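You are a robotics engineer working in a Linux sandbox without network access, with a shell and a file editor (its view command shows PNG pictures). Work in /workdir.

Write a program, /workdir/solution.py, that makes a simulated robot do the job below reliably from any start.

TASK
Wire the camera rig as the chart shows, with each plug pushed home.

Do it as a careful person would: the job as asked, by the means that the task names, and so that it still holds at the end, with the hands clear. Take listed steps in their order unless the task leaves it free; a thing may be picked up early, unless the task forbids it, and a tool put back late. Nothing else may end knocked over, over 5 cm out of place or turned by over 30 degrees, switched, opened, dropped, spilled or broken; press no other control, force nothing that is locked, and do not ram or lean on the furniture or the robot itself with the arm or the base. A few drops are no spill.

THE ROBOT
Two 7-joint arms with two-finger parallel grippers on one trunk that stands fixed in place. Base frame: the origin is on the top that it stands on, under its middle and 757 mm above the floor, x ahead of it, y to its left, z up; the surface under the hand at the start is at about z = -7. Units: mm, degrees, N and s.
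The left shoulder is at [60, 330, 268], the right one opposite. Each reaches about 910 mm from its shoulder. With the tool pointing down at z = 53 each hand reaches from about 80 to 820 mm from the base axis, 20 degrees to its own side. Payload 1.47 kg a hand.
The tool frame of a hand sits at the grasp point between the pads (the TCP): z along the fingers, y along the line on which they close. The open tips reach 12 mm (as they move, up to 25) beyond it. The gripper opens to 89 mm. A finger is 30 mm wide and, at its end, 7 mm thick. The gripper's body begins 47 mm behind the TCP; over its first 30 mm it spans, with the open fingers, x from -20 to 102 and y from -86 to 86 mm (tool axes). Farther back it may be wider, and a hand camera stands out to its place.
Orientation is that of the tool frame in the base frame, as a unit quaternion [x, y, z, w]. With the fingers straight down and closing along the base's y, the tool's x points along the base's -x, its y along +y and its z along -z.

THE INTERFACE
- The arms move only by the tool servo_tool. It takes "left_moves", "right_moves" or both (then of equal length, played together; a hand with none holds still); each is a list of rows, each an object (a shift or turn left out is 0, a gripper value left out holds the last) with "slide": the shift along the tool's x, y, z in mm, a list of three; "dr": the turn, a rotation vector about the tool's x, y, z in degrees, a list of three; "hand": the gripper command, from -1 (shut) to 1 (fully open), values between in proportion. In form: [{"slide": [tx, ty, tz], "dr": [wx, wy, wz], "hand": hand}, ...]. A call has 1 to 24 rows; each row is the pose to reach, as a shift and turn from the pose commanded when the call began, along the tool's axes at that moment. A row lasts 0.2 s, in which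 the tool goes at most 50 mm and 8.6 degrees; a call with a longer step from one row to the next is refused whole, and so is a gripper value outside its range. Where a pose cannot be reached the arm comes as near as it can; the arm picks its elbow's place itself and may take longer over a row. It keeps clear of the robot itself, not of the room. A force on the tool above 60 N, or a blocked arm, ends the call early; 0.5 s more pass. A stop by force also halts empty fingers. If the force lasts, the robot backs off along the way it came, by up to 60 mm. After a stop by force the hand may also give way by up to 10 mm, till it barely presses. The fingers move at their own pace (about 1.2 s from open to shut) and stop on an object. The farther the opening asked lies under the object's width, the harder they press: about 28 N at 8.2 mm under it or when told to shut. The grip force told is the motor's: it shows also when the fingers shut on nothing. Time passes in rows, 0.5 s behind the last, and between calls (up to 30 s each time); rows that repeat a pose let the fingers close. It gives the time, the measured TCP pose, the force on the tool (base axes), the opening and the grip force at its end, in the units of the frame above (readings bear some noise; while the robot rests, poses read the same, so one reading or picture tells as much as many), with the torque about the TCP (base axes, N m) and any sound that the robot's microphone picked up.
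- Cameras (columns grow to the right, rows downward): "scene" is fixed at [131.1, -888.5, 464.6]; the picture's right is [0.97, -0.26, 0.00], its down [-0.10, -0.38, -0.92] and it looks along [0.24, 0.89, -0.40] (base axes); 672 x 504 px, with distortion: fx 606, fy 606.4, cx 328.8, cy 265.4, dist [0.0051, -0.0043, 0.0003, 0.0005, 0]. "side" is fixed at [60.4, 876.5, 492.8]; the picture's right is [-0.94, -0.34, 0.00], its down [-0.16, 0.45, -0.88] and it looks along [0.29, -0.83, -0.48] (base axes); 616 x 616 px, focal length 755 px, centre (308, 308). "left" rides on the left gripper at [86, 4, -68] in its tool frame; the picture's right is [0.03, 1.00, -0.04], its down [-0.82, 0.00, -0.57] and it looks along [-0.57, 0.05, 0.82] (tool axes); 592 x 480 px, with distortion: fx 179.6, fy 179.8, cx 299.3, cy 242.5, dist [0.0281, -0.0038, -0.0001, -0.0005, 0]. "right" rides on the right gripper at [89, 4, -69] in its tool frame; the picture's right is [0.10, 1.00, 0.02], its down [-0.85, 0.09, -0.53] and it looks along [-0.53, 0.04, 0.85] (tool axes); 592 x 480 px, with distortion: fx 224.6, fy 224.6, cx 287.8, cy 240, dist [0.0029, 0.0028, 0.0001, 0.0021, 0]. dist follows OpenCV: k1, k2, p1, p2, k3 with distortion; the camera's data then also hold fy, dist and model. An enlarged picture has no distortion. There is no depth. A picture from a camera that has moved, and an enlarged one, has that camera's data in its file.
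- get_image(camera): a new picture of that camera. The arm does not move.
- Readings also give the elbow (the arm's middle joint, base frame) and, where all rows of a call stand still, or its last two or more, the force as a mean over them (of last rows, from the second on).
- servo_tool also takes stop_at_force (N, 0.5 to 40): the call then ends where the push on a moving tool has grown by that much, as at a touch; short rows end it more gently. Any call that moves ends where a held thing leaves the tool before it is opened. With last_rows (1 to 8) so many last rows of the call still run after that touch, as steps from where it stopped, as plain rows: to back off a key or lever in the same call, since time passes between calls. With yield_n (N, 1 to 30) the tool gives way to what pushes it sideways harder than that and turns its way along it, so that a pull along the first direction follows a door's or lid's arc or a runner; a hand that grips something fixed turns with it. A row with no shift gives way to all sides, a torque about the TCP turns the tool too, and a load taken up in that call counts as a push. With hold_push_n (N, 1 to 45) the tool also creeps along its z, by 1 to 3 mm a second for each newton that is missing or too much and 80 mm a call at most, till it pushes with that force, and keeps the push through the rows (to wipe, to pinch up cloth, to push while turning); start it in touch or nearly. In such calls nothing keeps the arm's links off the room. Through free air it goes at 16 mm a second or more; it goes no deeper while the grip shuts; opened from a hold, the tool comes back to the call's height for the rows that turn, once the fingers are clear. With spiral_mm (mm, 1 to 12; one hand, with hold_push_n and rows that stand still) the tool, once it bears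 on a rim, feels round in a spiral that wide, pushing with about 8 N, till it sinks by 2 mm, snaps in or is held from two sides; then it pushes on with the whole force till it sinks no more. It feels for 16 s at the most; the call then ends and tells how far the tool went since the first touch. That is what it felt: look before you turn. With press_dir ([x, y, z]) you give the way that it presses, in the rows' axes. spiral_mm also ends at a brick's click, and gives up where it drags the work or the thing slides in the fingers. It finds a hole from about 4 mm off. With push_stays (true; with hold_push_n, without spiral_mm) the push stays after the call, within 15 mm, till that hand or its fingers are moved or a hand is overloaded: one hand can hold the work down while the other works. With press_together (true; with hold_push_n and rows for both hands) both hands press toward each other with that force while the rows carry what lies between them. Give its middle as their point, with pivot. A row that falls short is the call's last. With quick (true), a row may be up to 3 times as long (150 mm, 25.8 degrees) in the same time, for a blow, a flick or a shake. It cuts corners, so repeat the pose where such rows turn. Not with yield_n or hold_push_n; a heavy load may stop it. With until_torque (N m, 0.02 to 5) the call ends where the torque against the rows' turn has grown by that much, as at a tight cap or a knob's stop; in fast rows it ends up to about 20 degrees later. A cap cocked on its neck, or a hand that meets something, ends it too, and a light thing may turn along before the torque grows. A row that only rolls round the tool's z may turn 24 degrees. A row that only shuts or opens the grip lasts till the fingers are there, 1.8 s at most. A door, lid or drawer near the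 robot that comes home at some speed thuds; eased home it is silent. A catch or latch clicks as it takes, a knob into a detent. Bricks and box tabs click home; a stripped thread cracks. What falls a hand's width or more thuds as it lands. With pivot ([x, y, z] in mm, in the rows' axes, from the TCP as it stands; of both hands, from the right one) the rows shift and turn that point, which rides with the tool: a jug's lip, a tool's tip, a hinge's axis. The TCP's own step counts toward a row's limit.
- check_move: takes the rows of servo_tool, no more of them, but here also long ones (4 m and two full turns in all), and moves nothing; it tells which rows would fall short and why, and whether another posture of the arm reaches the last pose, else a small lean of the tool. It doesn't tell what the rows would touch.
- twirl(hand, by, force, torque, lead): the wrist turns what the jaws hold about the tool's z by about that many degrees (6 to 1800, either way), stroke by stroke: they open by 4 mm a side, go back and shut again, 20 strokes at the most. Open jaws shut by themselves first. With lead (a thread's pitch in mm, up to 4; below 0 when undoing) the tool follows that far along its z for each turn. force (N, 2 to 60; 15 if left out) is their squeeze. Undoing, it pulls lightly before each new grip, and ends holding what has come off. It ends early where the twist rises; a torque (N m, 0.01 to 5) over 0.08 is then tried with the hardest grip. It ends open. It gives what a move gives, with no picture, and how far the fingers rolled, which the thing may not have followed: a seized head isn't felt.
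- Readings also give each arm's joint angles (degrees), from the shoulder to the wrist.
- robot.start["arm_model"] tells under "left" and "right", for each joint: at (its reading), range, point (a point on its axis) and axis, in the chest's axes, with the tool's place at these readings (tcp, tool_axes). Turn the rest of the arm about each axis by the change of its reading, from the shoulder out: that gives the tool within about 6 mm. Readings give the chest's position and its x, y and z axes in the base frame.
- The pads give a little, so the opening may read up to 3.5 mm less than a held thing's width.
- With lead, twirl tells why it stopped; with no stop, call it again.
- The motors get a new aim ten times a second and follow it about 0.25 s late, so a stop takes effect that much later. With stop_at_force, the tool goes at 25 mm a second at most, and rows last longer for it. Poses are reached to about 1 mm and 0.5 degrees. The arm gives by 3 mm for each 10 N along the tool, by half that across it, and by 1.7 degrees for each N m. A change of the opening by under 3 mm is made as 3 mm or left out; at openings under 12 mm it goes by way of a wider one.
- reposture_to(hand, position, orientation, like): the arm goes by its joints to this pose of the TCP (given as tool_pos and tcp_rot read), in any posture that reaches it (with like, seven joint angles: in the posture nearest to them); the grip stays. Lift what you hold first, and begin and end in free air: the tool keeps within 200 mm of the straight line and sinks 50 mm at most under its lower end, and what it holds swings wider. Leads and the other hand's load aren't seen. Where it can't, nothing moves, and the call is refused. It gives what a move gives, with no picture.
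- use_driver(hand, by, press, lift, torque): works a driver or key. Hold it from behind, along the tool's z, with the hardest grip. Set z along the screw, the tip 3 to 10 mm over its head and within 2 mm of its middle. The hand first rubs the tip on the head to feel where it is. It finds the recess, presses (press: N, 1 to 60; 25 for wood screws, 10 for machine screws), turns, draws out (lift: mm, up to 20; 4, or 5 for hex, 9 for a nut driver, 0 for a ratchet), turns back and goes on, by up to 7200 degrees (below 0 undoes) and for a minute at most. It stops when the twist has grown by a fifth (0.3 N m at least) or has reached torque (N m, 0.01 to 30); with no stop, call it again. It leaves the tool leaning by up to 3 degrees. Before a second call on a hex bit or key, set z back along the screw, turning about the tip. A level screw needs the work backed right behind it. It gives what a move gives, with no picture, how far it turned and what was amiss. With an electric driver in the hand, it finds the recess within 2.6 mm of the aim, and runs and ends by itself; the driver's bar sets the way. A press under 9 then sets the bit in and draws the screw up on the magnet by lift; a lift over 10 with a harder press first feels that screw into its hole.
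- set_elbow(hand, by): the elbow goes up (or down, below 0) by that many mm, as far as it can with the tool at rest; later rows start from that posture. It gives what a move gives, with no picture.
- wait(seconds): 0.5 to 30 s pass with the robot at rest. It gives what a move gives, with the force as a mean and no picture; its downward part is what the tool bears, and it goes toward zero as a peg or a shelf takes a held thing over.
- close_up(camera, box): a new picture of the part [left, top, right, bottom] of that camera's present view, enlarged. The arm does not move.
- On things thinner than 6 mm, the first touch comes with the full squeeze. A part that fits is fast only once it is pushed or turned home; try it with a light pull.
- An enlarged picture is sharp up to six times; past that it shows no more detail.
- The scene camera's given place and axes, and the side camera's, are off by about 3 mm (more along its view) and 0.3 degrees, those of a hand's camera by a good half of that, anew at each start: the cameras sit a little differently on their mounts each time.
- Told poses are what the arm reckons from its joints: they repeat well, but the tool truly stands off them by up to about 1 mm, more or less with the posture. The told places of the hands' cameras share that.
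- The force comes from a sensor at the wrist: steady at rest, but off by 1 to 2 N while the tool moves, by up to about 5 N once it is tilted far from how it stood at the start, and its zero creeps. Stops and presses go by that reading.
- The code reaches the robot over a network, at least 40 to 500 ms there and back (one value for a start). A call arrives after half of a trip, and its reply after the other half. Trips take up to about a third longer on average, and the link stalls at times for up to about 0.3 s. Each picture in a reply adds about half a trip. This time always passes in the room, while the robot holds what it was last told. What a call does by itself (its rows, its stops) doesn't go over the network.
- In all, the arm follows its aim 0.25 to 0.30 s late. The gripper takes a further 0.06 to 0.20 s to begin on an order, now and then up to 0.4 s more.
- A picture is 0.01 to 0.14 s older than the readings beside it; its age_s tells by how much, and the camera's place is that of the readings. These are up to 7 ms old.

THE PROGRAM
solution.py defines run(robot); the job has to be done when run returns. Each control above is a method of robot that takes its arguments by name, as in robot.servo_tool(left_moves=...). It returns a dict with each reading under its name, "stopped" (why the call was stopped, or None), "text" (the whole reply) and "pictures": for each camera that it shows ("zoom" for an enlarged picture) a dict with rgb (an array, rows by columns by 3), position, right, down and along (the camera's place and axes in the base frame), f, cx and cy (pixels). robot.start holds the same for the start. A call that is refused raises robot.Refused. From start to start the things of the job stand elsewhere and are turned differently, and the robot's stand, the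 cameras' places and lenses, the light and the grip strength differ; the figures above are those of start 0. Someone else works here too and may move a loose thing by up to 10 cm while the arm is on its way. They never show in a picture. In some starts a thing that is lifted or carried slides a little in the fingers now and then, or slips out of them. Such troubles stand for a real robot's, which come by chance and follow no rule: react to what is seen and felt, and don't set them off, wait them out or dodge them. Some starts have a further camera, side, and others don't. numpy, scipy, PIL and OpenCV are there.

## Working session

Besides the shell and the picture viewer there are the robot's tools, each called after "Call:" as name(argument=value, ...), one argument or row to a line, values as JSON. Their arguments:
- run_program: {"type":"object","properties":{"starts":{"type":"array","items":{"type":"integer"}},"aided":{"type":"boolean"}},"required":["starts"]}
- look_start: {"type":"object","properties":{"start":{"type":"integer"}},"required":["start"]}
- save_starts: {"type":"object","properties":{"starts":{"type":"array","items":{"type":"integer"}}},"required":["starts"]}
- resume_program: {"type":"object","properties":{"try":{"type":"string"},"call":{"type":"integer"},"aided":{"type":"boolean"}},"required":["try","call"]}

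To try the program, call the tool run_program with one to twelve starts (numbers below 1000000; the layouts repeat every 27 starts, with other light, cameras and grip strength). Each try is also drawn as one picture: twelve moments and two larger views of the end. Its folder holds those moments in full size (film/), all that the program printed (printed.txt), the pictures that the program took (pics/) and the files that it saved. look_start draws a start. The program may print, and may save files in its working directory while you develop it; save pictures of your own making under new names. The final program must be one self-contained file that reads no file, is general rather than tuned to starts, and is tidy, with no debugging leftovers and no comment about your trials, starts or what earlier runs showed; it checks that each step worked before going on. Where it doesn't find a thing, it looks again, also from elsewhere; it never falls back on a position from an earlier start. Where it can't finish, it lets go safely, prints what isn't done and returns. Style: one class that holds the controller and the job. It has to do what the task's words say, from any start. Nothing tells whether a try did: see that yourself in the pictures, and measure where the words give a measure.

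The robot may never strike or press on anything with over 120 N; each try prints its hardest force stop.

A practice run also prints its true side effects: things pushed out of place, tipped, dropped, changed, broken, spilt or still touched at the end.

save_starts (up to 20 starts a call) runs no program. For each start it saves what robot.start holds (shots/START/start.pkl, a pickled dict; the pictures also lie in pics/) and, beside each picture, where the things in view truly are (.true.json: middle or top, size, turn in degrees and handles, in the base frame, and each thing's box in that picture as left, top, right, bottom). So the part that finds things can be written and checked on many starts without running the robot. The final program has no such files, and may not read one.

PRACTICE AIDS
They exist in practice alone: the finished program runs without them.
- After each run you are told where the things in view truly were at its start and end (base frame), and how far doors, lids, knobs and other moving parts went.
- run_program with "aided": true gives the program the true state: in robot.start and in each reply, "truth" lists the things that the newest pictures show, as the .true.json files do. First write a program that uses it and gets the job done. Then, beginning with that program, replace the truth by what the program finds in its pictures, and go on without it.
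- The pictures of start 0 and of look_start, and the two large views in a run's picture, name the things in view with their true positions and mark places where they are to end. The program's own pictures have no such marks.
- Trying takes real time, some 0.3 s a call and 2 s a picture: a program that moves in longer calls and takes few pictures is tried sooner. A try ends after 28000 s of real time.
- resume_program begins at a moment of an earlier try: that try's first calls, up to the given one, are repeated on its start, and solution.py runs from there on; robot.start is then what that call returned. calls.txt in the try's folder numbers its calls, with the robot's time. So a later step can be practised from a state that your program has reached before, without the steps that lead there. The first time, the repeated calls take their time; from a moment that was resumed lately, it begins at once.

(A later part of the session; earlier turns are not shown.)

```bash
cd /workdir && cat src/a_vision.py
```

```text
"""Wires the camera rig: six leads, each from its device to its socket on the controller.

The hand cameras find the rig, its sockets and the loose plugs. Each plug is taken from above,
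measured in the fingers, felt into its socket and pushed till it snaps; then it is looked at.
Lengths are in mm, angles in degrees and forces in N. The rig's frame has its origin on the mat
under the middle of the controller's face, x into the rig and y to the left. A pose is
(x, y, z, yaw, pitch, roll); a level hand has its fingers down and its camera behind them, and a
hand's yaw counts the whole turns of its wrist.
"""

from itertools import combinations, permutations
from types import SimpleNamespace as Record

import cv2
import numpy as np
from scipy import ndimage
from scipy.optimize import least_squares
from scipy.spatial.transform import Rotation

# The robot.
HANDS = ("left", "right")
SIDE = {"left": 1, "right": -1}
OTHER = {"left": "right", "right": "left"}
SHOULDER = {"left": np.array([60.0, 330.0]), "right": np.array([60.0, -330.0])}
FINGERS_DOWN = np.diag([-1.0, 1.0, -1.0])
FULL_OPENING = 89.0
TIP_REACH = 25.0
FINGER_WIDTH, FINGER_THICKNESS = 31.0, 7.0
UP = np.array([0.0, 0.0, 1.0])

# The parts at their nominal size; all of them share one scale, which is measured.
BODY_LENGTH, BOOT_LENGTH, BODY_HEIGHT = 32.0, 10.3, 12.5
CORD, CORD_LENGTH = 4.0, 400.0
JACK = Record(round=True, width=12.6, pin=29.2, hole=(7.1, 7.1))
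USB = Record(round=False, width=18.0, pin=9.0, hole=(12.75, 5.25))
BARREL = Record(round=True, width=12.6, pin=9.5, hole=(6.25, 6.25))
NETWORK = Record(round=False, width=18.0, pin=13.0, hole=(12.45, 8.75))
SMALL_JACK = Record(round=True, width=12.6, pin=13.5, hole=(4.25, 4.25))
PLUGS = {"red": JACK, "blue": USB, "black": BARREL, "green": NETWORK, "white": USB, "yellow": SMALL_JACK}
# Against the mat: the hue, how far that may be off, and the strength.
TINTS = {"red": (8, 22, 1.0), "yellow": (72, 20, 1.1), "green": (126, 22, 0.72), "blue": (238, 34, 0.48)}

# The rig from left to right, which is the chart from top to bottom.
SOCKET_KINDS = (JACK, USB, BARREL, NETWORK, USB, SMALL_JACK)
DEVICE_NAMES = ("STOP BUTTON", "CAMERA A", "POWER", "NETWORK", "CAMERA B", "LOAD CELL")
PORT_NAMES = ("STOP", "USB 1", "DC IN", "LAN", "USB 2", "FORCE")
DEVICE_PLACES = np.array([390.0, 295.0, 200.0, -200.0, -295.0, -390.0])
PORT_PLACES = np.array([105.0, 63.0, 21.0, -21.0, -63.0, -105.0])
SOCKET_HEIGHT = 33.0

# The way of working.
REACH = (200.0, 690.0)  # from the shoulder, with the fingers straight down
TWIST = (-35.0, 385.0)  # of the hand, outward from the line from the shoulder
GRIP_BACK = 9.0  # of the fingers' middle behind the body's middle
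GRIP_HEIGHT, CARRY_HEIGHT, HOVER_HEIGHT = 26.0, 80.0, 150.0  # of the TCP over the mat
WIDE_OPENING = 38.0  # for letting go on the mat
TOUCH_FORCE, DRAG_FORCE, SNAG_FORCE, PUSH_FORCE = 4.0, 6.0, 10.0, 48.0
CORD_STEP = 5.0  # between the points of a traced cord


# ---------------------------------------------------------------------------------- geometry

def turn(yaw, pitch=0.0, roll=0.0):
    """Axes with x toward the heading yaw, the nose up by pitch and the left side up by roll."""
    return Rotation.from_euler("ZYX", np.stack([yaw, -pitch, roll], -1), degrees=True).as_matrix()


def angles(axes):
    return Rotation.from_matrix(axes).as_euler("ZYX", degrees=True) * [1, -1, 1]


def make_pose(place, yaw, pitch=0.0, roll=0.0):
    return np.r_[place, yaw, pitch, roll].astype(float)


def shifted(pose, ahead=0.0, left=0.0, up=0.0):
    return pose + np.r_[turn(pose[3]) @ [ahead, left, up], 0, 0, 0]


def at_height(pose, z):
    return np.r_[pose[:2], z, pose[3:]]


def flat(pose):
    """A pose as seen from above: (x, y, heading)."""
    return pose[[0, 1, 3]]


def distance(one, other):
    """The distance between two points or poses, as seen from above."""
    return float(np.linalg.norm(one[:2] - other[:2]))


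def heading(vector):
    return float(np.degrees(np.arctan2(vector[1], vector[0])))


def wrap(angle, middle=0.0):
    return (angle - middle + 180.0) % 360.0 - 180.0 + middle


def ramp(value, zero, one):
    return np.clip((value - zero) / (one - zero), 0.0, 1.0)


def lattice(*axes):
    """Every combination of the values given for each axis, as rows."""
    return np.stack(np.meshgrid(*axes, indexing="ij"), -1).reshape(-1, len(axes)).astype(float)


def span(reach, step):
    return np.arange(-reach, reach + step / 2, step)


def intersect(rays):
    """The point nearest to rays that are given as (origin, point on the ray)."""
    matrix, vector = np.zeros((3, 3)), np.zeros(3)
    for origin, point in rays:
        way = (point - origin) / np.linalg.norm(point - origin)
        across = np.eye(3) - np.outer(way, way)
        matrix += across
        vector += across @ origin
    return np.linalg.solve(matrix, vector)


# ----------------------------------------------------------------------------------- cameras

def make_view(picture, tcp, tool):
    """A hand camera's picture with its lens, its pose and the tool's pose."""
    return Record(
        rgb=np.asarray(picture["rgb"]),
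        position=np.array(picture["position"], float),
        axes=np.array([picture["right"], picture["down"], picture["along"]], float),
        focal=np.array([picture["f"], picture.get("fy", picture["f"])], float),
        centre=np.array([picture["cx"], picture["cy"]], float),
        dist=np.array(picture.get("dist", np.zeros(5)), float),
        tcp=tcp,
        tool=tool,
    )


def remount(view, error):
    """The view with its camera shifted and turned by six numbers in the tool's axes."""
    fixed = Record(**vars(view))
    fixed.position = view.position + view.tool @ error[:3]
    fixed.axes = view.axes @ Rotation.from_rotvec(view.tool @ error[3:], degrees=True).as_matrix().T
    return fixed


def project(view, points):
    local = (np.asarray(points, float) - view.position) @ view.axes.T
    flat = np.clip(local[..., :2] / np.maximum(local[..., 2:], 1e-3), -2.2, 2.2)
    if view.dist.any():
        k1, k2, p1, p2, k3 = view.dist
        x, y = flat[..., 0], flat[..., 1]
        r = np.minimum(x * x + y * y, 5.0)
        gain = 1 + r * (k1 + r * (k2 + r * k3))
        flat = np.stack([x * gain + 2 * p1 * x * y + p2 * (r + 2 * x * x),
                         y * gain + p1 * (r + 2 * y * y) + 2 * p2 * x * y], -1)
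    return flat * view.focal + view.centre


def read(image, pixels):
    """The values of a one-channel image at (column, row) positions."""
    return ndimage.map_coordinates(image, [pixels[..., 1], pixels[..., 0]], order=1, mode="nearest")


def rectify(view, points):
    """The colours at a grid of points, and which of the points show above the finger tips."""
    pixels = project(view, points).astype(np.float32)
    height, width = view.rgb.shape[:2]
    seen = np.all((pixels > 1) & (pixels < [width - 2, height - 2]), axis=-1)
    rays = (points - view.position) @ view.tool
    eye = (view.position - view.tcp) @ view.tool
    seen &= rays[..., 0] * (TIP_REACH + 2 - eye[2]) > (FINGER_WIDTH / 2 + 2 - eye[0]) * rays[..., 2]
    return cv2.remap(view.rgb.astype(np.float32), pixels[..., 0], pixels[..., 1], cv2.INTER_LINEAR), seen


def mount_error(view, opening):
    """How far the camera is off its given pose, from the open fingers' outline; None if unclear."""
    edges = []
    for side in (-1, 1):
        pad = side * opening / 2
        edges += [([15.0, pad + side * 7.1, z], [0, side, 0], [0, 0, 1]) for z in np.linspace(-3, 7, 8)]
        edges += [([15.0, pad + side * y, 9.66], [0, 0, 1], [0, 1, 0]) for y in np.linspace(3.6, 6, 5)]
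        edges += [([x, pad, 10.65], [0, -side, 0], [1, 0, 0]) for x in np.linspace(-9, 9, 10)]
        edges += [([-15.47, pad, z], [0, -side, 0], [0, 0, 1]) for z in np.linspace(-14, 4, 8)]
    points, outward, along = (np.array(part, float) @ view.tool.T for part in zip(*edges))
    points += view.tcp
    light = cv2.GaussianBlur(view.rgb.astype(np.float32).mean(-1) + 20, (0, 0), 0.7)

    shifts = lattice(*[span(6.75, 0.75)] * 3)
    moved = points - (shifts @ view.tool.T)[:, None]
    ratio = read(light, project(view, moved + 0.8 * outward)) / read(light, project(view, moved - 0.8 * outward))
    error = np.r_[shifts[np.minimum(np.log(ratio), 0.7).mean(1).argmax()], 0, 0, 0]

    def misfit(trial, found, normal):
        off = ((project(remount(view, trial), points) - found) * normal).sum(1)
        return np.r_[off / 0.4, trial[:3] / 2.0, trial[3:] / 0.2]

    for reach in (1.5, 0.8):
        fixed, steps = remount(view, error), span(reach, 0.05)
        profiles = read(light, project(fixed, points[:, None] + steps[:, None] * outward[:, None]))
        slope = ndimage.gaussian_filter1d(profiles, 3, axis=1, order=1, mode="nearest")
        found = project(fixed, points + steps[slope.argmax(1), None] * outward)
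        normal = (project(fixed, points + along) - project(fixed, points))[:, ::-1] * [1, -1]
        normal /= np.linalg.norm(normal, axis=1, keepdims=True)
        fit = least_squares(misfit, error, loss="soft_l1", args=(found, normal))
        error = fit.x
    return error if np.percentile(np.abs(fit.fun[:-6]), 70) < 1.5 else None


# ------------------------------------------------------------------------------------ the rig

def rough_rig(views):
    """Finds the dark controller between two pale devices from above: (score, face's middle, yaw)."""
    step, best = 3.0, (-np.inf, None, None)
    ahead, left = np.meshgrid(np.arange(270, 750, step), np.arange(-620, 620, step), indexing="ij")

    def patch(image, depth, offset, half_depth, half_width):
        mean = cv2.blur(image, (int(2 * half_width / step) | 1, int(2 * half_depth / step) | 1))
        return np.roll(mean, (-round(depth / step), -round(offset / step)), (0, 1))

    for yaw in span(24, 1.0):
        points = np.stack([ahead, left, np.full_like(ahead, 63.0)], -1) @ turn(yaw).T
        total, count = np.zeros(ahead.shape, np.float32), np.zeros(ahead.shape, np.float32)
        for view in views:
            colours, seen = rectify(view, points)
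            light = np.log(colours.mean(-1) + 5)
            total += (light - np.median(light[seen])) * seen
            count += seen
        light = total / np.maximum(count, 1)
        score = 0.3 * (patch(light, -35, 0, 10, 130) + patch(light, 85, 0, 10, 130)) - patch(light, 33, 0, 33, 128)
        for place in DEVICE_PLACES[2:4]:
            score += 0.3 * patch(light, 35, place, 35, 37) - 0.1 * patch(light, 85, place, 10, 37)
        score, points = score[15:-35, 90:-90], points[15:-35, 90:-90]
        at = np.unravel_index(score.argmax(), score.shape)
        if score[at] > best[0]:
            best = (float(score[at]), points[at] * [1, 1, 0], float(yaw))
    return best


def chart_colours(view, strip):
    """The leads' colours in the chart's rows, from a strip of points down its middle; None if unclear."""
    colours, _ = rectify(view, strip)
    r, g, b = np.log((colours + 8.0) / (np.median(colours, axis=(0, 1)) + 8.0)).mean(1).T
    tints = ndimage.gaussian_filter1d([r - 2 * g + b, g - np.maximum(r, b), b - np.maximum(r, g)], 2)
    red, green, blue = tints.argmax(1)
    if tints.max(1).min() < 0.15 or green <= red:
        return None
    row = round(3 * (blue - red) / (green - red))
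    upper, lower = ("blue", "white") if row == 1 else ("white", "blue")
    return ("red", upper, "black", "green", lower, "yellow") if row in (1, 4) else None


def socket_match(view, middle, axes, kind, dark_face, reach, step):
    """How well a socket's hole and rim match at each place on the face within reach (across, up)."""
    margin = [int((size / 2 + 3.6) / step) for size in kind.hole]
    y, z = np.meshgrid(*[np.arange(-n, n + 1) * step for n in margin])
    if kind.round:
        outside = np.hypot(y, z) - kind.hole[0] / 2
    else:
        outside = np.maximum(np.abs(y) - kind.hole[0] / 2, np.abs(z) - kind.hole[1] / 2)
    rim, face = (0.5 + 0.5 * np.tanh((outside - edge) / 0.35) for edge in (0.0, 0.7))
    y, z = np.meshgrid(*[np.arange(-n - round(r / step), n + round(r / step) + 1) * step
                         for n, r in zip(margin, reach)])
    colours, _ = rectify(view, middle + np.stack([0 * y, y, z], -1) @ axes.T)
    image, pattern = (colours.mean(-1), rim - 0.85 * face) if dark_face else (colours.max(-1), rim + 0.15 * face)
    return cv2.matchTemplate(image, pattern.astype(np.float32), cv2.TM_CCOEFF_NORMED)


def find_socket(view, guess, axes, kind, dark_face, reach):
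    """The socket's middle on the face through guess, and how well it matches. axes bear the scale."""
    step = 0.1 if reach < 5 else 0.2
    match = socket_match(view, guess, axes, kind, dark_face, (reach, reach), step)
    row, column = np.unravel_index(match.argmax(), match.shape)
    offset = np.array([0, column - match.shape[1] // 2, row - match.shape[0] // 2]) * step
    return guess + axes @ offset, float(match.max())


def find_port_row(view, middle, axes):
    """Rough places of the controller's six sockets on a face that is only roughly known."""
    step = 0.4
    matches = [cv2.dilate(socket_match(view, middle, axes, kind, True, (160, 36), step), np.ones((5, 5)))
               for kind in SOCKET_KINDS]
    best, places = -np.inf, None
    for stretch, slant in lattice(1 + span(0.14, 0.01), span(0.05, 0.01)):
        offsets = np.outer(PORT_PLACES, [0, stretch, slant])
        total = sum(np.roll(match, (-round(z / step), -round(y / step)), (0, 1))
                    for match, (_, y, z) in zip(matches, offsets))
        if total.max() > best:
            best = total.max()
            row, column = np.unravel_index(total.argmax(), total.shape)
            places = offsets + np.array([0, column - total.shape[1] // 2, row - total.shape[0] // 2]) * step
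    return middle + places @ axes.T


def fit_ports(views, origin, yaw):
    """Triangulates the controller's sockets: their places, the rig's yaw and scale; None if unclear."""
    scale = 1.0
    guesses = [find_port_row(view, origin + SOCKET_HEIGHT * UP, turn(yaw)) for view in views]
    for _ in range(3):
        found = [[find_socket(view, place, turn(yaw) * scale, kind, True, 3.0)
                  for place, kind in zip(places, SOCKET_KINDS)] for view, places in zip(views, guesses)]
        points = np.array([intersect([(view.position, row[k][0]) for view, row in zip(views, found)])
                           for k in range(len(SOCKET_KINDS))])
        middle = points.mean(0)
        line = PORT_PLACES @ (points - middle) / (PORT_PLACES @ PORT_PLACES)
        scale, yaw = float(np.linalg.norm(line)), heading(line) - 90.0
        guesses = [middle + np.outer(PORT_PLACES, line)] * len(views)
    quality = np.median([match for row in found for _, match in row])
    if quality < 0.6 or np.abs(points - guesses[0]).max() > 1.0 or abs(scale - 1) > 0.1:
        return None
    return Record(places=guesses[0], yaw=yaw, scale=scale)


def fit_device_socket(views, guess, axes, kind):
    """Triangulates a device's socket near guess; None if unclear."""
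    found = [find_socket(view, guess, axes, kind, False, 8.0) for view in views]
    place = intersect([(view.position, point) for view, (point, _) in zip(views, found)])
    return place if min(match for _, match in found) > 0.45 and np.linalg.norm(place - guess) < 7 else None


# ---------------------------------------------------------------------------------- the leads

def colour_shares(rgb, mat):
    """For each lead, a number that is 0 for the mat, in shade too, and 1 for the lead's colour."""
    r, g, b = np.moveaxis(np.log((rgb + 8.0) / (mat + 8.0)), -1, 0)
    light, strength, hue = (r + g + b) / 3, np.hypot(r - g, g - b), np.degrees(np.arctan2(g - b, r - g))
    shares = {colour: ramp(strength / full, 0.3, 0.65) * ramp(np.abs(wrap(hue - middle)), off + 12, off)
              for colour, (middle, off, full) in TINTS.items()}
    grey = ramp(r - b, 0.07, 0.16) * ramp(strength, 0.55, 0.42) * ramp(np.abs(r - 2 * g + b), 0.3, 0.18)
    dark = ramp(r - b, -0.02, 0.06) * ramp(strength, 0.5, 0.38) * ramp(light, -0.55, -0.8)
    return {**shares, "white": grey * ramp(light, -0.05, 0.2), "black": np.maximum(grey * ramp(light, -0.2, -0.5), dark)}


def mat_extent(colours, seen, step):
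    """Which cells of a view from above lie within the edges of the mat."""
    logs = np.log(cv2.blur(colours, (5, 5)) + 8.0)
    blueness = logs[..., 2] - logs[..., 0]
    like_mat = seen & (np.abs(blueness - np.median(blueness[seen][::7])) < 0.1)
    solid = cv2.findNonZero(cv2.morphologyEx(like_mat.astype(np.uint8), cv2.MORPH_OPEN, np.ones([int(8 / step)] * 2)))
    hull = cv2.fillConvexPoly(np.zeros(seen.shape, np.uint8), cv2.convexHull(solid), 1)
    return seen & (cv2.erode(hull | ~seen, np.ones((3, 3))) > 0)


def make_plan(views, origin, yaw, depth, across, step, is_mat):
    """A view from straight above of the level through origin, with each lead's share of each cell."""
    x, y = np.meshgrid(np.arange(*depth, step), np.arange(*across, step))
    points = origin + np.stack([x, y, 0 * x], -1) @ turn(yaw).T
    plan = Record(corner=points[0, 0], axes=turn(yaw), step=step, points=points, eye=views[0].position,
                  shares={colour: np.zeros(x.shape, np.float32) for colour in PLUGS})
    on_mat = is_mat(points)
    for view in views:
        colours, seen = rectify(view, points)
        seen &= on_mat
        if seen.sum() * step ** 2 < 2500:
            continue
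        seen = mat_extent(colours, seen, step)
        colours[~seen] = np.median(colours[seen][::7], axis=0)
        small = cv2.resize(colours, None, fx=step / 3, fy=step / 3, interpolation=cv2.INTER_AREA)
        small = cv2.medianBlur(np.pad(small, ((20, 20), (20, 20), (0, 0)), "reflect").astype(np.uint8), 41)
        mat = cv2.resize(cv2.blur(small.astype(np.float32), (5, 5))[20:-20, 20:-20], x.shape[::-1])
        for colour, share in colour_shares(cv2.GaussianBlur(colours, (0, 0), 0.7), mat).items():
            plan.shares[colour][seen] = share[seen]
    return plan


def cells(plan, points):
    """(column, row) in a plan of points in the base frame."""
    return (points[..., :2] - plan.corner[:2]) @ plan.axes[:2, :2] / plan.step


def placed(poses, outline):
    """The points of an outline (ahead, left) at a pose (x, y, heading), or at each of many."""
    angle = np.radians(poses[..., 2:3])
    cos, sin = np.cos(angle), np.sin(angle)
    return np.stack([poses[..., 0:1] + cos * outline[:, 0] - sin * outline[:, 1],
                     poses[..., 1:2] + sin * outline[:, 0] + cos * outline[:, 1]], -1)


def erase(image, plan, pose, back, front, half_width):
    """Clears a rectangle at a pose (x, y, heading) in an image of the plan."""
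    corners = np.array([[back, -half_width], [back, half_width], [front, half_width], [front, -half_width]])
    cv2.fillConvexPoly(image, cells(plan, placed(pose, corners)).round().astype(np.int32), 0)


def plug_pattern(kind, scale):
    """Points round a plug's middle, and weights that add up to about 1.3 where it lies."""
    half, side = BODY_LENGTH / 2, kind.width / 2
    parts = [
        (lattice(np.linspace(1 - half, half - 1, 11), np.linspace(0.9 - side, side - 0.9, 5)), 1.0),
        (lattice(-half - np.arange(2, 21, 2), [-1, 1]), 0.35),
        (lattice(np.linspace(2 - half, half - 2, 8), [-side - 1.5, side + 1.5]), -0.3),
        (lattice(-half - np.array([4, 7, 10]), [-5.2, 5.2]), -0.25),
        (lattice(half + np.array([1.5, 3.5, 7, 12, 17]), [-4, -1.3, 1.3, 4]), -0.4),
    ]
    weights = np.concatenate([np.full(len(points), weight / len(points)) for points, weight in parts])
    return np.concatenate([points for points, _ in parts]) * scale, weights


def find_plugs(plan, colour, scale):
    """The plugs of that colour in a plan, best first, each with its body's middle and its heading."""
    share, kind, plugs = plan.shares[colour].copy(), PLUGS[colour], []
    outline, weights = plug_pattern(kind, scale)

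    def scores(poses):
        return read(share, cells(plan, placed(poses, outline))) @ weights

    stride = max(1, round(2.0 / plan.step))
    for _ in range(4):
        bulk = cv2.GaussianBlur(share, (0, 0), 5.0 / plan.step)[::stride, ::stride].ravel()
        thickest = np.argsort(-bulk)[:600]
        seeds = plan.points[::stride, ::stride].reshape(-1, 3)[thickest[bulk[thickest] > 0.5], :2]
        if not len(seeds):
            break
        trials = np.concatenate([np.c_[seeds, np.full(len(seeds), angle)] for angle in range(0, 360, 10)])
        pose = trials[scores(trials).argmax()]
        for step in (1.0, 0.5, 0.25):
            trials = pose + lattice(span(2 * step, step), span(2 * step, step), span(6 * step, 2 * step))
            fits = scores(trials)
            pose = trials[fits > fits.max() - 0.004].mean(0)
        if fits.max() < 0.75:
            break
        erase(share, plan, pose, -BODY_LENGTH / 2 - 2, BODY_LENGTH / 2 + 2, kind.width / 2 + 0.5)
        erase(share, plan, pose, -BODY_LENGTH / 2 - BOOT_LENGTH - 4, 0, 4.5)
        plugs.append(Record(colour=colour, pose=make_pose([*pose[:2], plan.corner[2]], wrap(pose[2])),
                            score=float(fits.max()), plan=plan))
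    return sorted(plugs, key=lambda plug: -plug.score)


def plug_parts(kind, scale):
    """Points that span a plug's body, boot, pin and first bit of cord, round the body's middle."""
    bearings = np.radians(np.arange(7.5, 360, 15))
    circle = np.c_[np.cos(bearings), np.sin(bearings)]

    def ring(x, size, is_round):
        half = np.broadcast_to(size, 2) / 2
        radius = half[0] if is_round else 1.0
        return np.c_[np.full(len(circle), x), circle * radius + np.sign(circle) * (half - radius)]

    end, body, pin = BODY_LENGTH / 2, np.array([kind.width, BODY_HEIGHT]), np.array(kind.hole) - 0.75
    parts = [
        [ring(side * (end - back), body - 2 + 2 * back, kind.round) for side in (-1, 1) for back in (0, 1)],
        [ring(-end, 7.9, True), ring(-end - BOOT_LENGTH, 5.2, True)],
        [ring(end + kind.pin - back, pin - (back == 0) * 1.5 * kind.round, kind.round) for back in (0, 1, kind.pin)],
        [ring(-end, CORD, True), ring(-end - 3 * BOOT_LENGTH, CORD, True)],
    ]
    return [np.concatenate(rings) * scale for rings in parts]


def plug_outline(view, kind, scale, middle, axes):
    """Points of a plug, in its own frame, that make its outline in a view, and their outward ways."""
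    hulls, points, normals = [], [], []
    for part in plug_parts(kind, scale):
        pixels = project(view, middle + part @ axes.T).astype(np.float32)
        order = cv2.convexHull(pixels, returnPoints=False)[:, 0]
        hulls.append((part[np.r_[order, order[0]]], pixels[np.r_[order, order[0]]]))
    per_mm = view.focal[0] / ((middle - view.position) @ view.axes[2])
    for corners, pixels in hulls[:3]:
        run = np.r_[0, np.cumsum(np.linalg.norm(np.diff(pixels, axis=0), axis=1))]
        for at in np.arange(0.1, run[-1], 0.8 * per_mm):
            k = np.searchsorted(run, at) - 1
            part, way = (at - run[k]) / (run[k + 1] - run[k]), pixels[k + 1] - pixels[k]
            normal = np.array([way[1], -way[0]]) / np.linalg.norm(way) * per_mm
            outside = (pixels[k] + part * way + 0.7 * normal).tolist()
            if all(cv2.pointPolygonTest(other, outside, False) < 0 for _, other in hulls):
                points.append(corners[k] + part * (corners[k + 1] - corners[k]))
                normals.append(normal)
    return np.array(points), np.array(normals)


def edge_meter(view, middle, axes):
    """A function that tells how strong the edges from a thing to the mat are, at pixels of a view."""
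    logs = np.log(cv2.GaussianBlur(view.rgb.astype(np.float32), (0, 0), 1.0) + 8.0)
    images = [logs.mean(-1), 2 * (logs[..., 0] - logs[..., 1]), 2 * (logs[..., 1] - logs[..., 2])]
    behind = project(view, middle + lattice(np.arange(-55, -18, 3), span(40, 3), [0]) @ axes.T)
    light = read(images[0], behind)
    images = [image - np.median(read(image, behind)[light >= np.percentile(light, 25)]) for image in images]
    solid = np.maximum(ramp(np.hypot(*images[1:]), 0.1, 0.36), ramp(images[0], -0.8, -1.2))

    def contrast(at, outward, reach):
        step = sum((read(image, at + reach * outward) - read(image, at - reach * outward)) ** 2 for image in images)
        return np.sqrt(step) * ramp(read(solid, at - 0.8 * outward) - read(solid, at + 0.8 * outward), 0.1, 0.45)

    return contrast


def fit_plug(views, kind, scale, guess, trials, doubt, held=False):
    """Fits a plug's outline to the edges in the views; the sides of a held plug don't count.

    trials are rough changes of the guessed pose to start from, in its own axes; doubt is how far
    each of the six may well be off. Gives the pose, the change and the share of the outline seen.
    """
    base = turn(*guess[3:])
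    meters = [edge_meter(view, guess[:3], base) for view in views]

    def moved(change):
        return guess[:3] + change[..., :3] @ base.T, base @ turn(*change[..., 3:].T)

    def outline(view, change):
        points, normals = plug_outline(view, kind, scale, *moved(change))
        hidden = held & (np.abs(points[:, 1]) > kind.width / 2 * scale - 1.2)
        return points[~hidden], normals[~hidden]

    def pixels(view, points, change):
        middle, axes = moved(change)
        return project(view, middle[..., None, :] + points @ np.swapaxes(axes, -1, -2))

    def misfit(change, edges):
        offs = [((pixels(edge.view, edge.points, change) - edge.found) * edge.normals).sum(1)
                / (edge.normals ** 2).sum(1) for edge in edges]
        return np.concatenate([edge.weight * np.arctan(off / 0.5) for edge, off in zip(edges, offs)] + [change / doubt])

    rough = -0.003 * ((trials / doubt) ** 2).sum(1)
    for view, contrast in zip(views, meters):
        points, normals = outline(view, trials.mean(0))
        rough += ramp(contrast(pixels(view, points[::2], trials), normals[::2], 0.7), 0.1, 0.4).mean(1)
    change = trials[rough.argmax()]
    for reach in (1.5, 1.0, 0.6):
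        edges, steps = [], span(reach, 0.05)
        for view, contrast in zip(views, meters):
            points, normals = outline(view, change)
            lines = pixels(view, points, change)[:, None] + steps[:, None] * normals[:, None]
            profiles = ndimage.gaussian_filter1d(contrast(lines, normals[:, None], 0.3), 2, axis=1)
            best = profiles.argmax(1)
            edges.append(Record(view=view, points=points, normals=normals, found=lines[np.arange(len(best)), best],
                                weight=ramp(profiles.max(1), 0.08, 0.25), near=np.abs(steps[best]) < 0.5))
        change = least_squares(misfit, change, args=(edges,), max_nfev=15).x
    middle, axes = moved(change)
    return Record(pose=make_pose(middle, *angles(axes)), change=change,
                  seen=float(np.mean([(edge.weight * edge.near).mean() for edge in edges])))
```

```bash
cd /workdir && cat src/b_plan.py; cat src/z_debug.py; cat tmp/ed.py tmp/odd.sh tmp/brief.py
```

```text
def fit_loose_plug(views, kind, scale, guess):
    """The pose of a plug that may lie raised, tilted or rolled, from one view behind and one beside it."""
    level = fit_plug(views[:1], kind, scale, guess, lattice(span(9, 1), span(3, 1), [0], span(6, 2), [0], [0]),
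                     np.array([5, 3, 0.1, 5, 0.1, 0.1]))
    to_eye = (views[0].position - level.pose[:3]) @ turn(level.pose[3])
    fits = []
    for roll in (0,) if kind.round else (0, 30, -30, 60, -60, 90):
        trials = lattice(span(1.5, 1.5), span(2.4, 1.2), np.arange(0, 22, 3), [0], span(30, 6), [roll])
        trials[:, :2] += np.outer(trials[:, 2], to_eye[:2] / to_eye[2])
        fits.append(fit_plug(views, kind, scale, level.pose, trials, np.array([15, 8, 10, 5, 15, 60])))
        if fits[-1].seen > 0.75:
            break
    return max(fits, key=lambda fit: fit.seen - 0.03 * (abs(fit.pose[5]) > 20))


def follow(plan, share, start, length):
    """Poses (x, y, heading) along a cord, backward from a start, as far as it shows."""
    bends, behind = span(24, 3.0), lattice(-CORD_STEP * np.arange(0.5, 4.1, 0.5), [0])
    path, lost = [start], 0
    while len(path) * CORD_STEP < length and lost < 4:
        trials = path[-1] + lattice([0], [0], bends)
        support = read(share, cells(plan, placed(trials, behind))) @ np.linspace(0.22, 0.03, len(behind))
        best = (support - 0.002 * np.abs(bends)).argmax()
        lost = lost + 1 if support[best] < 0.2 else 0
        path.append(np.r_[placed(trials[best], behind)[1], trials[best, 2]])
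    return np.array(path[:len(path) - lost])


def trace_cord(plug):
    """Poses (x, y, heading toward the plug) along the half of a cord that is next to a plug."""
    share = cv2.GaussianBlur(plug.plan.shares[plug.colour], (0, 0), 1.0 / plug.plan.step)
    start = shifted(on_plan(plug.plan, plug.pose), -BODY_LENGTH / 2 - BOOT_LENGTH)
    return follow(plug.plan, share, flat(start), CORD_LENGTH / 2)


def cord_ends(plan, colour):
    """The two ends of the longest run of a cord in a plan, as stand-ins for plugs that don't show."""
    share = cv2.GaussianBlur(plan.shares[colour], (0, 0), 1.0 / plan.step)
    seeds, longest, about = plan.points[share > 0.7][:, :2], [], [0, 0, 180]
    for seed in seeds[::len(seeds) // 30 + 1]:
        trials = np.r_[seed, 0] + lattice([0], [0], np.arange(0, 180, 6))
        start = trials[read(share, cells(plan, placed(trials, lattice(span(14, 2), [0])))).sum(1).argmax()]
        run = np.vstack([follow(plan, share, start + about, CORD_LENGTH)[:0:-1] - about,
                         follow(plan, share, start, CORD_LENGTH)])
        longest = max(longest, run, key=len)
    return [Record(colour=colour, pose=make_pose([*run[0, :2], plan.corner[2]], wrap(run[0, 2])), score=0.0,
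                   plan=plan, cord=run[5:45]) for run in ((longest, longest[::-1] + about) if len(longest) > 15 else ())]


def buried(plug):
    """How far behind a plug's middle its lead runs under other ones."""
    plan, pose = plug.plan, on_plan(plug.plan, plug.pose)
    others = np.max([share for colour, share in plan.shares.items() if colour != plug.colour], axis=0)
    hidden = cv2.blur(others - plan.shares[plug.colour], [int(2.5 / plan.step)] * 2)
    body = np.arange(2 - BODY_LENGTH / 2, BODY_LENGTH / 2 + BOOT_LENGTH, 2.0)
    half_widths = np.where(body < BODY_LENGTH / 2 - 1, PLUGS[plug.colour].width / 2 - 2.5, 0)
    points = [placed(flat(pose), lattice([-back], np.linspace(-half, half, 5))) for back, half in zip(body, half_widths)]
    points += list(placed(plug.cord[:28], lattice(span(2, 1), [0])))
    behind = np.r_[body, BODY_LENGTH / 2 + BOOT_LENGTH + CORD_STEP * np.arange(len(points) - len(body))]
    return behind[read(hidden, cells(plan, np.array(points))).max(1) > 0.3]


def is_overlaid(plug):
    """Whether another lead lies over a plug where the fingers would take it."""
    return np.count_nonzero(np.abs(buried(plug) - GRIP_BACK) < FINGER_WIDTH / 2 + 2) > 0


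def find_cord(plan, colour, guess):
    """The stretch of a cord (x, y, heading) that lies nearest to a guess; None if there is none."""
    offsets = lattice(span(12, 0.5), span(20, 4))
    trials = np.c_[placed(guess, offsets[:, :1] * [0, 1]), guess[2] + offsets[:, 1]]
    support = read(plan.shares[colour], cells(plan, placed(trials, lattice(span(14, 2), span(2, 1))))).mean(1)
    best = (support - np.abs(offsets) @ [0.01, 0.002]).argmax()
    return trials[best] if support[best] > 0.45 else None


def on_plan(plan, pose):
    """The pose at which a thing shows in a plan, if it stands higher than the plan's level."""
    ray = pose[:3] - plan.eye
    return make_pose(plan.eye + ray * (plan.corner[2] - plan.eye[2]) / ray[2], pose[3])


def is_left_end(plug, other):
    """Whether a plug is the left one once its lead is laid as a plain U that opens toward the rig."""
    mine, theirs = (cord[:26][-1] for cord in (plug.cord, other.cord))
    chord = heading(theirs - mine)
    return mine[2] - theirs[2] + wrap(chord - mine[2] - 180) + wrap(theirs[2] - chord) > 0


# ----------------------------------------------------------------------------------- planning

def stretch(hand, pose):
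    return float(np.linalg.norm(pose[:2] - SHOULDER[hand]))


def strain(hand, pose):
    """0 for a pose that the arm takes with ease, growing to 1 at the limits of its reach and twist."""
    twist = SIDE[hand] * (pose[3] - heading(pose[:2] - SHOULDER[hand]))
    radius = stretch(hand, pose) - pose[4] * (5.0 if pose[4] > 0 else 2.5)
    return max(0.0, 1 - min((twist - TWIST[0]) / 25, (TWIST[1] - twist) / 25,
                            (radius - REACH[0]) / 25, (REACH[1] - radius) / 120))


def wound(pose, like):
    """The pose with so many whole turns added that its yaw comes nearest to like."""
    return np.r_[pose[:3], wrap(pose[3], like), pose[4:]]


def holds(pose):
    """Each hand that can take a pose, with the pose as that hand's wrist would be wound."""
    ways = [(hand, wound(pose, SIDE[hand] * like)) for hand in HANDS for like in (0, 360)]
    return [(hand, way) for hand, way in ways if strain(hand, way) <= 1]


def waypoints(hand, start, goal, pace):
    """Poses from start to goal, a row apart, on a line that bends round the shoulder."""
    way = goal - start
    count = int(max(np.linalg.norm(way[:3]) / pace, np.linalg.norm(way[3:]) / 7.0)) + 1
    poses = start + np.outer(np.arange(1, count + 1) / count, way)
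    least = min(stretch(hand, start), stretch(hand, goal), REACH[0] + 30)
    for pose in poses:
        pose[:2] = SHOULDER[hand] + (pose[:2] - SHOULDER[hand]) * np.clip(least / stretch(hand, pose), 1, 1.3)
    return list(poses)


def hand_outline(pose, opening):
    """Points on the underside of the fingers, the gripper and its camera at a pose."""
    half, edge = opening / 2, FINGER_WIDTH / 2
    levels = [(-edge, edge, half + FINGER_THICKNESS, 0), (-edge, edge, half + 12, 15), (-edge, edge, half + 20, 30),
              (-edge, edge, 48, 45), (-edge, edge, 64, 60), (-22, 22, 52, 72), (-38, 38, 52, 105),
              (0, 62, 18, 98), (-112, 0, 22, 88)]
    points = np.concatenate([lattice(np.linspace(back, front, 5), np.linspace(-side, side, 7), [height - TIP_REACH])
                             for back, front, side, height in levels])
    return pose[:3] + points @ turn(*pose[3:]).T


def clutter(plan, plug, cord=()):
    """An image of the plan that is 1 on all leads, but for one plug and the given poses of its cord."""
    own, kind = plan.shares[plug.colour].copy(), PLUGS[plug.colour]
    pose, end = flat(on_plan(plan, plug.pose)), BODY_LENGTH / 2 + 3
    erase(own, plan, pose, -end, end, kind.width / 2 + 1.5)
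    erase(own, plan, pose, -end - BOOT_LENGTH, 0, 5.0)
    for stretch_of_cord in cord:
        erase(own, plan, stretch_of_cord, -4, 4, CORD / 2 + 1.2)
    others = np.max([share for colour, share in plan.shares.items() if colour != plug.colour], axis=0)
    erase(others, plan, pose, end - 5, end + kind.pin, kind.hole[0] / 2 + 1.0)
    return np.maximum(own, cv2.morphologyEx(others, cv2.MORPH_OPEN, np.ones([int(2.5 / plan.step)] * 2)))


def covered(image, plan, poses, back, front, sides, step=1.0):
    """The area that is set in an image of the plan, within a rectangle at each of the poses."""
    points = lattice(np.arange(back, front + 0.1, step), np.arange(min(sides), max(sides) + 0.1, step))
    return step * step * read(image, cells(plan, placed(poses, points))).sum(-1)


def landings(plan, plug, cord, grip, width, wary):
    """Ways to put the open fingers down at a grip, or to slide them there, as (pose, opening), best first.

    They keep off other plugs; if wary, off other cords too.
    """
    leads, strangers = clutter(plan, plug), clutter(plan, plug, cord)
    block = np.ones([int(7 / plan.step)] * 2)
    bulk = cv2.blur(cv2.dilate(cv2.morphologyEx(strangers, cv2.MORPH_OPEN, block), block), block.shape)
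    obstacles, ways, reach = bulk + leads * (1.0 if wary else 0.15), [], FINGER_WIDTH / 2 + 2
    for ahead, *gaps in lattice(np.arange(-55, 46, 5), [2.0, 4.5], [2.0, 4.5]):
        pose, inner = shifted(grip, ahead), width / 2 + np.array(gaps)
        fingers = (inner[:, None] + [-1, FINGER_THICKNESS + 1]) * [[1], [-1]]
        cost = sum(covered(obstacles, plan, flat(pose), -reach, reach, sides) for sides in fingers)
        cost += covered(strangers, plan, flat(pose), -reach, reach, inner * [1, -1]) * (1.0 if wary else 0.1)
        cost += max(0.8 * ahead, -0.3 * ahead) + 12 * (ahead != 0) + 2 * (9 - sum(gaps))
        ways.append((cost, shifted(pose, left=(gaps[0] - gaps[1]) / 2), inner.sum()))
    return [way[1:] for way in sorted(ways, key=lambda way: way[0])]


def hanging_loop(ends, ahead):
    """About where a lead comes to lie that is plugged in at both ends, as points seen from above."""
    sag = 290 - 0.5 * np.linalg.norm(ends[0] - ends[1])
    t = np.linspace(0, 1, 60)[:, None]
    loop = ends[0] + (ends[1] - ends[0]) * t * t * (3 - 2 * t) - ahead * (42 + 3 * sag * t * (1 - t))
    return np.vstack([ends[0], loop, ends[1]])[:, :2]


def harm(loop, plugs, others):
    """How much it covers, sweeps and drags another lead if a lead is first brought from plugs to loop."""
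    swept = cv2.convexHull(np.vstack([loop] + [plug.cord[:, :2] for plug in plugs]).astype(np.float32))
    cost = 0.0
    for other in others:
        inside = ramp(np.array([cv2.pointPolygonTest(swept, point[:2].tolist(), True) for point in other.cord]), -25, 10)
        cost += 0.5 * inside[0] + 0.3 * inside.mean() + ramp(np.linalg.norm(loop - other.pose[:2], axis=1).min(), 50, 15)
    for plug in plugs if others else []:
        along = cells(plug.plan, placed(plug.cord, lattice(span(2, 1), [0])))
        hidden = read(plug.plan.shares[others[0].colour], along) * (1 - read(plug.plan.shares[plug.colour], along))
        cost += 0.7 * ramp(hidden.sum(), 1.5, 4)
    return cost


def lead_order(loops, plugs):
    """The order of the leads in which the earlier ones upset the later ones least; slack ones first."""
    costs = {(first, later): harm(loops[first], plugs[first], plugs[later])
             + np.linalg.norm(loops[first][0] - loops[first][-1]) / 300 for first, later in permutations(loops, 2)}
    return min(permutations(loops), key=lambda order: sum(costs[pair] for pair in combinations(order, 2)))


# ===== development layer =====
import pickle as _pk, time as _time, traceback as _tb
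np.set_printoptions(precision=1, suppress=True, linewidth=250)
_D = dict(call=0, ev=[], t=0.0, truth=None, job=None, log=None)

def _log(*a):
    if _D['log'] is None: _D['log'] = open('log.txt', 'w')
    print(f"[{_D['call']} {_D['t']:.0f}]", *a, file=_D['log'], flush=True)

def _fmt(x):
    if isinstance(x, Record):
        return '{' + ' '.join(f'{k}={_fmt(v)}' for k, v in vars(x).items() if k not in ('plan', 'seen_from', 'cord', 'axes', 'rgb', 'shares', 'points', 'view')) + '}'
    if isinstance(x, (list, tuple)): return '[' + ', '.join(_fmt(v) for v in x) + ']'
    if isinstance(x, (float, np.floating)): return f'{x:.2f}'
    return ' '.join(str(x).split())

class _Spy:
    def __init__(s, robot): s._r = robot; s.start = robot.start; s.Refused = robot.Refused
    def __getattr__(s, name):
        def call(**kw):
            _D['call'] += 1
            try: r = getattr(s._r, name)(**kw)
            except Exception as e:
                _log('REFUSED', name, e); raise
            if r.get('time') is not None: _D['t'] = r['time']
            for p in r.get('pictures', {}).values(): p['call'] = _D['call']
            if r.get('pictures'): _D['truth'] = r.get('truth')
            if name == 'check_move' and 'short' in r['text']: _log('   check', r['text'][:300].replace('\n', ' '))
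            if name in ('servo_tool', 'reposture_to', 'wait'):
                h = kw.get('hand') or ('left' if 'left_moves' in kw else 'right')
                extra = [l[:110] for l in r['text'].split('\n') if not l.startswith(('left_', 'right_', 'chest', 'time', 'stops so far')) and 'joints allow' not in l]
                _log('   .', h[0], len(kw.get(h + '_moves', [])), {k: v for k, v in kw.items() if k in ('stop_at_force', 'hold_push_n', 'spiral_mm')} or '',
                     r[h + '_tool_pos'], 'F', r[h + '_ft_force'], 'w', r[h + '_gripper_width'], r[h + '_gripper_force'], 'J', [round(a) for a in r[h + '_joint angles']], *extra)
            return r
        return call

def _lite(v): return Record(**{k: x for k, x in vars(v).items() if k != 'rgb'})
_make_view, _make_plan, _fit_plug, _landings = make_view, make_plan, fit_plug, landings
def make_view(p, *a):
    v = _make_view(p, *a); v.call = p.get('call', 0); return v
def _rig():
    j = _D['job']; return Record(origin=j.origin, yaw=j.yaw, scale=j.scale, sockets=[Record(**vars(s)) for s in j.sockets])
def make_plan(views, *a):
    _D['ev'].append(dict(tag='plan', call=_D['call'], views=[_lite(v) for v in views], args=a[:-1], rig=_rig(), truth=_D['truth'], where=_D['where'][-1])); return _make_plan(views, *a)
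def _true(pose, kind, scale, guess):
    T = [t for t in _D['truth'] or [] if 'plug' in t['name']]; off = scale * (kind.pin - 10.3) / 2
    c = pose[:3] + turn(*pose[3:])[:, 0] * off
    T = [t for t in T if np.linalg.norm(t['centre'] - c) < 11]
    if T:
        t = min(T, key=lambda t: np.linalg.norm(t['centre'] - c)); dy = wrap(t.get('yaw', 0) + 90 - guess[3])
        return np.r_[(t['centre'] - guess[:3]) @ turn(*guess[3:]) - [off, 0, 0], dy, t.get('tilt', 90) - 90 - guess[4]]
def _record(views, kind, scale, guess, f, held=False):
    tr = _true(f.pose, kind, scale, guess)
    _log('  fit', _D['where'][-1], np.r_[(f.pose - guess)[:3] @ turn(*guess[3:]), wrap((f.pose - guess)[3:])], f'{f.seen:.2f}', 'true', tr)
    _D['ev'].append(dict(tag='fit', call=_D['call'], views=[_lite(v) for v in views], kind=kind, scale=scale, guess=guess, fit=Record(pose=f.pose.copy(), seen=f.seen), true=tr, where=_D['where'][-1], colour=_D.get('colour')))
def fit_plug(views, kind, scale, guess, trials, doubt, held=False):
    f = _fit_plug(views, kind, scale, guess, trials, doubt, held)
    if _D['where'][-1] != 'close_look': _record(views, kind, scale, guess, f)
    return f
_fit_loose_plug = fit_loose_plug
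def fit_loose_plug(views, kind, scale, guess):
    f = _fit_loose_plug(views, kind, scale, guess); _record(views, kind, scale, guess, f); return f
def landings(plan, plug, cord, grip, width, slide):
    w = _landings(plan, plug, cord, grip, width, slide)
    _log('  landing', round(float(covered(clutter(plan, plug, cord), plan, flat(grip), -17, 17, (-w[0][1] / 2 - 8, w[0][1] / 2 + 8)))), (w[0][0] - grip)[:3] @ turn(grip[3]), round(w[0][1] - width, 1))
    _D['ev'].append(dict(tag='landing', call=_D['call'], way=(0, *w[0]), grip=grip)); return w
_D['where'] = ['']
def _wrap(name, show_args, show_result):
    fn = getattr(RigWirer, name, None)
    if fn is None: return
    def method(self, *a, **k):
        if name == 'wire': _D['colour'] = a[0]
        if show_args: _log('>', name, _fmt(a))
        _D['where'].append(name); r = fn(self, *a, **k); _D['where'].pop()
        if show_result: _log('<', name, _fmt(r))
        if name == 'plug_in': _pk.dump(_D['ev'], open('ev.pkl', 'wb'))
        return r
    setattr(RigWirer, name, method)
for _n in ('overview',): _wrap(_n, 0, 0)
for _n in ('wire', 'plug_in', 'lay_down', 'press_home'): _wrap(_n, 1, 0)
for _n in ('search', 'close_look', 'look_in_hand', 'gap', 'fetch', 'grip', 'carry', 'insert', 'choose_order', 'free_place', 'read_chart', 'push', 'hidden_plugs', 'check_plugs'): _wrap(_n, 0, 1)

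_guarded = RigWirer.guarded
def _g(self, step, *a):
    if step == self.clear_hands: return _guarded(self, step, *a)
    def traced(*a):
        try: return step(*a)
        except Exception: _log('EXC', _tb.format_exc()); raise
    return _guarded(self, traced, *a)
RigWirer.guarded = _g

def run(robot):
    t = _time.time(); c = _time.process_time(); job = _D['job'] = RigWirer(_Spy(robot))
    try: job.run()
    except Exception: print(_tb.format_exc()[-700:]); _log(_tb.format_exc())
    _log('END', _fmt(_rig()), job.mounts, 'real', round(_time.time() - t), 'cpu', round(_time.process_time() - c))
    _pk.dump(_D['ev'], open('ev.pkl', 'wb'))
A,B,C,Z='/workdir/src/a_vision.py','/workdir/src/b_plan.py','/workdir/src/c_job.py','/workdir/src/z_debug.py'
def sub(path, old, new, count=1):
    s=open(path).read()
    assert s.count(old)>=1, old
    open(path,'w').write(s.replace(old,new,count))
def between(path, a, b, new):
    s=open(path).read(); i=s.index(a); j=s.index(b,i) if b else len(s)
    open(path,'w').write(s[:i]+new+s[j:])
#!/bin/sh
# only the goes that did not run straight through
python /workdir/tmp/brief.py "$@" | grep -E "==|order|^t |MISS|!|reloc|drag|PRESS|pop|thud|EXC|REFUSED|ROLL|gap" | sed -E 's/ gap(-?[0-9.]+)\/\.([0-9]+)/ \1\/\2/g'
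import sys,re
for run in sys.argv[1:]:
    print('==',run); line=''
    for l in open(run+'/log.txt'):
        m=re.match(r'\[(\d+) (\d+)\] (.*)',l)
        if not m: continue
        n,t,b=m.groups()
        if b.startswith('> plug_in') or b.startswith('> press_home'):
            if line: print(line)
            g=re.search(r'colour=(\w+) pose=\[\s*(\S+ \S+) \S+ (\S+).*?\] score=([\d.]+).*name=(.*?) colour',b)
            line=f'{n} {g[1][:3]}({",".join(str(round(float(a))) for a in g[2].split()[:2])},{float(g[3]):.0f}) {g[4]}>{g[5][:8]}' if g else f'{n} PRESS {b[12:40]}'
        elif b.startswith('  fit'):
            g=re.match(r'  fit (\w+) \[(.*?)\] (\S+) true (.*)',b); c=[float(a) for a in g[2].split()]
            tr=[float(a) for a in g[4].strip('[]').split()] if g[4]!='None' else None
            if g[1]=='close_look': line+=f' c{g[3][1:]}'+(f'(z{c[2]:.0f},p{c[4]:.0f},r{c[5]:.0f})'+(f'T(z{tr[2]:.0f},p{tr[4]:.0f})' if tr else '') if max(abs(c[2])/2.5,abs(c[4])/4,abs(c[5])/12,abs(tr[4])/4 if tr else 0)>1 else '')
            elif g[1]=='gap': line+=f' gap{-c[0]:.1f}/{g[3][1:]}'
            else: line+=f' H({c[0]:.0f},{c[2]:.0f},{c[4]:.0f}){g[3][1:]}'+(f'T({tr[0]:.0f},{tr[2]:.0f},{tr[4]:.0f})' if tr else '')
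        elif b.startswith('  landing'):
            g=re.match(r'  landing (\d+) \[\s*(\S+)',b)
            if int(g[1])>0: line+=f' L{g[1]}@{float(g[2]):.0f}'
        elif b.startswith('< fetch'):
            g=re.search(r'hand=(\w).*grip=\[(.*?)\] part=(\w+).*direct=(\w)',b)
            line+=' MISS' if not g else ' '+g[1].upper()+('b' if abs(float(g[2].split()[3]))>200 else '')+('' if g[3]=='body' else '-'+g[3])+('' if 'roll=0.00' in b else '-ROLL')+('' if 'back_out=0' in b else '-out')+('-drag' if 'drag=T' in b else '' if g[4]=='T' else '-reloc')
        elif re.match(r'< (carry|grip|insert|push) False',b): line+=' !'+b.split()[1]
        elif b.startswith('   check'): line+=' !check'
        elif b.startswith('   .'):
            if 'hold_push' in b:
                g=re.search(r'touch: \[(.*?)\]',b); line+=' P('+(','.join(str(round(float(a))) for a in g[1].split(',')) if g else '')+')'
            if 'heard' in b: line+=' '+re.search(r'heard: (\w+)',b)[1]
            if 'out of reach' in b: line+=' !reach'
            if re.search('above|exceed|blocked|60 N',b): line+=' !FORCE'
            if re.search('left the|slip|slid',b): line+=' !slip'
        elif b.startswith('END'): print(line); line=''; print('t',t,b[-20:])
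        elif b.startswith('< choose_order'): print(b)
        elif b.startswith(('REFUSED','EXC')): line+=' '+b[:7]
    if line: print(line)
```

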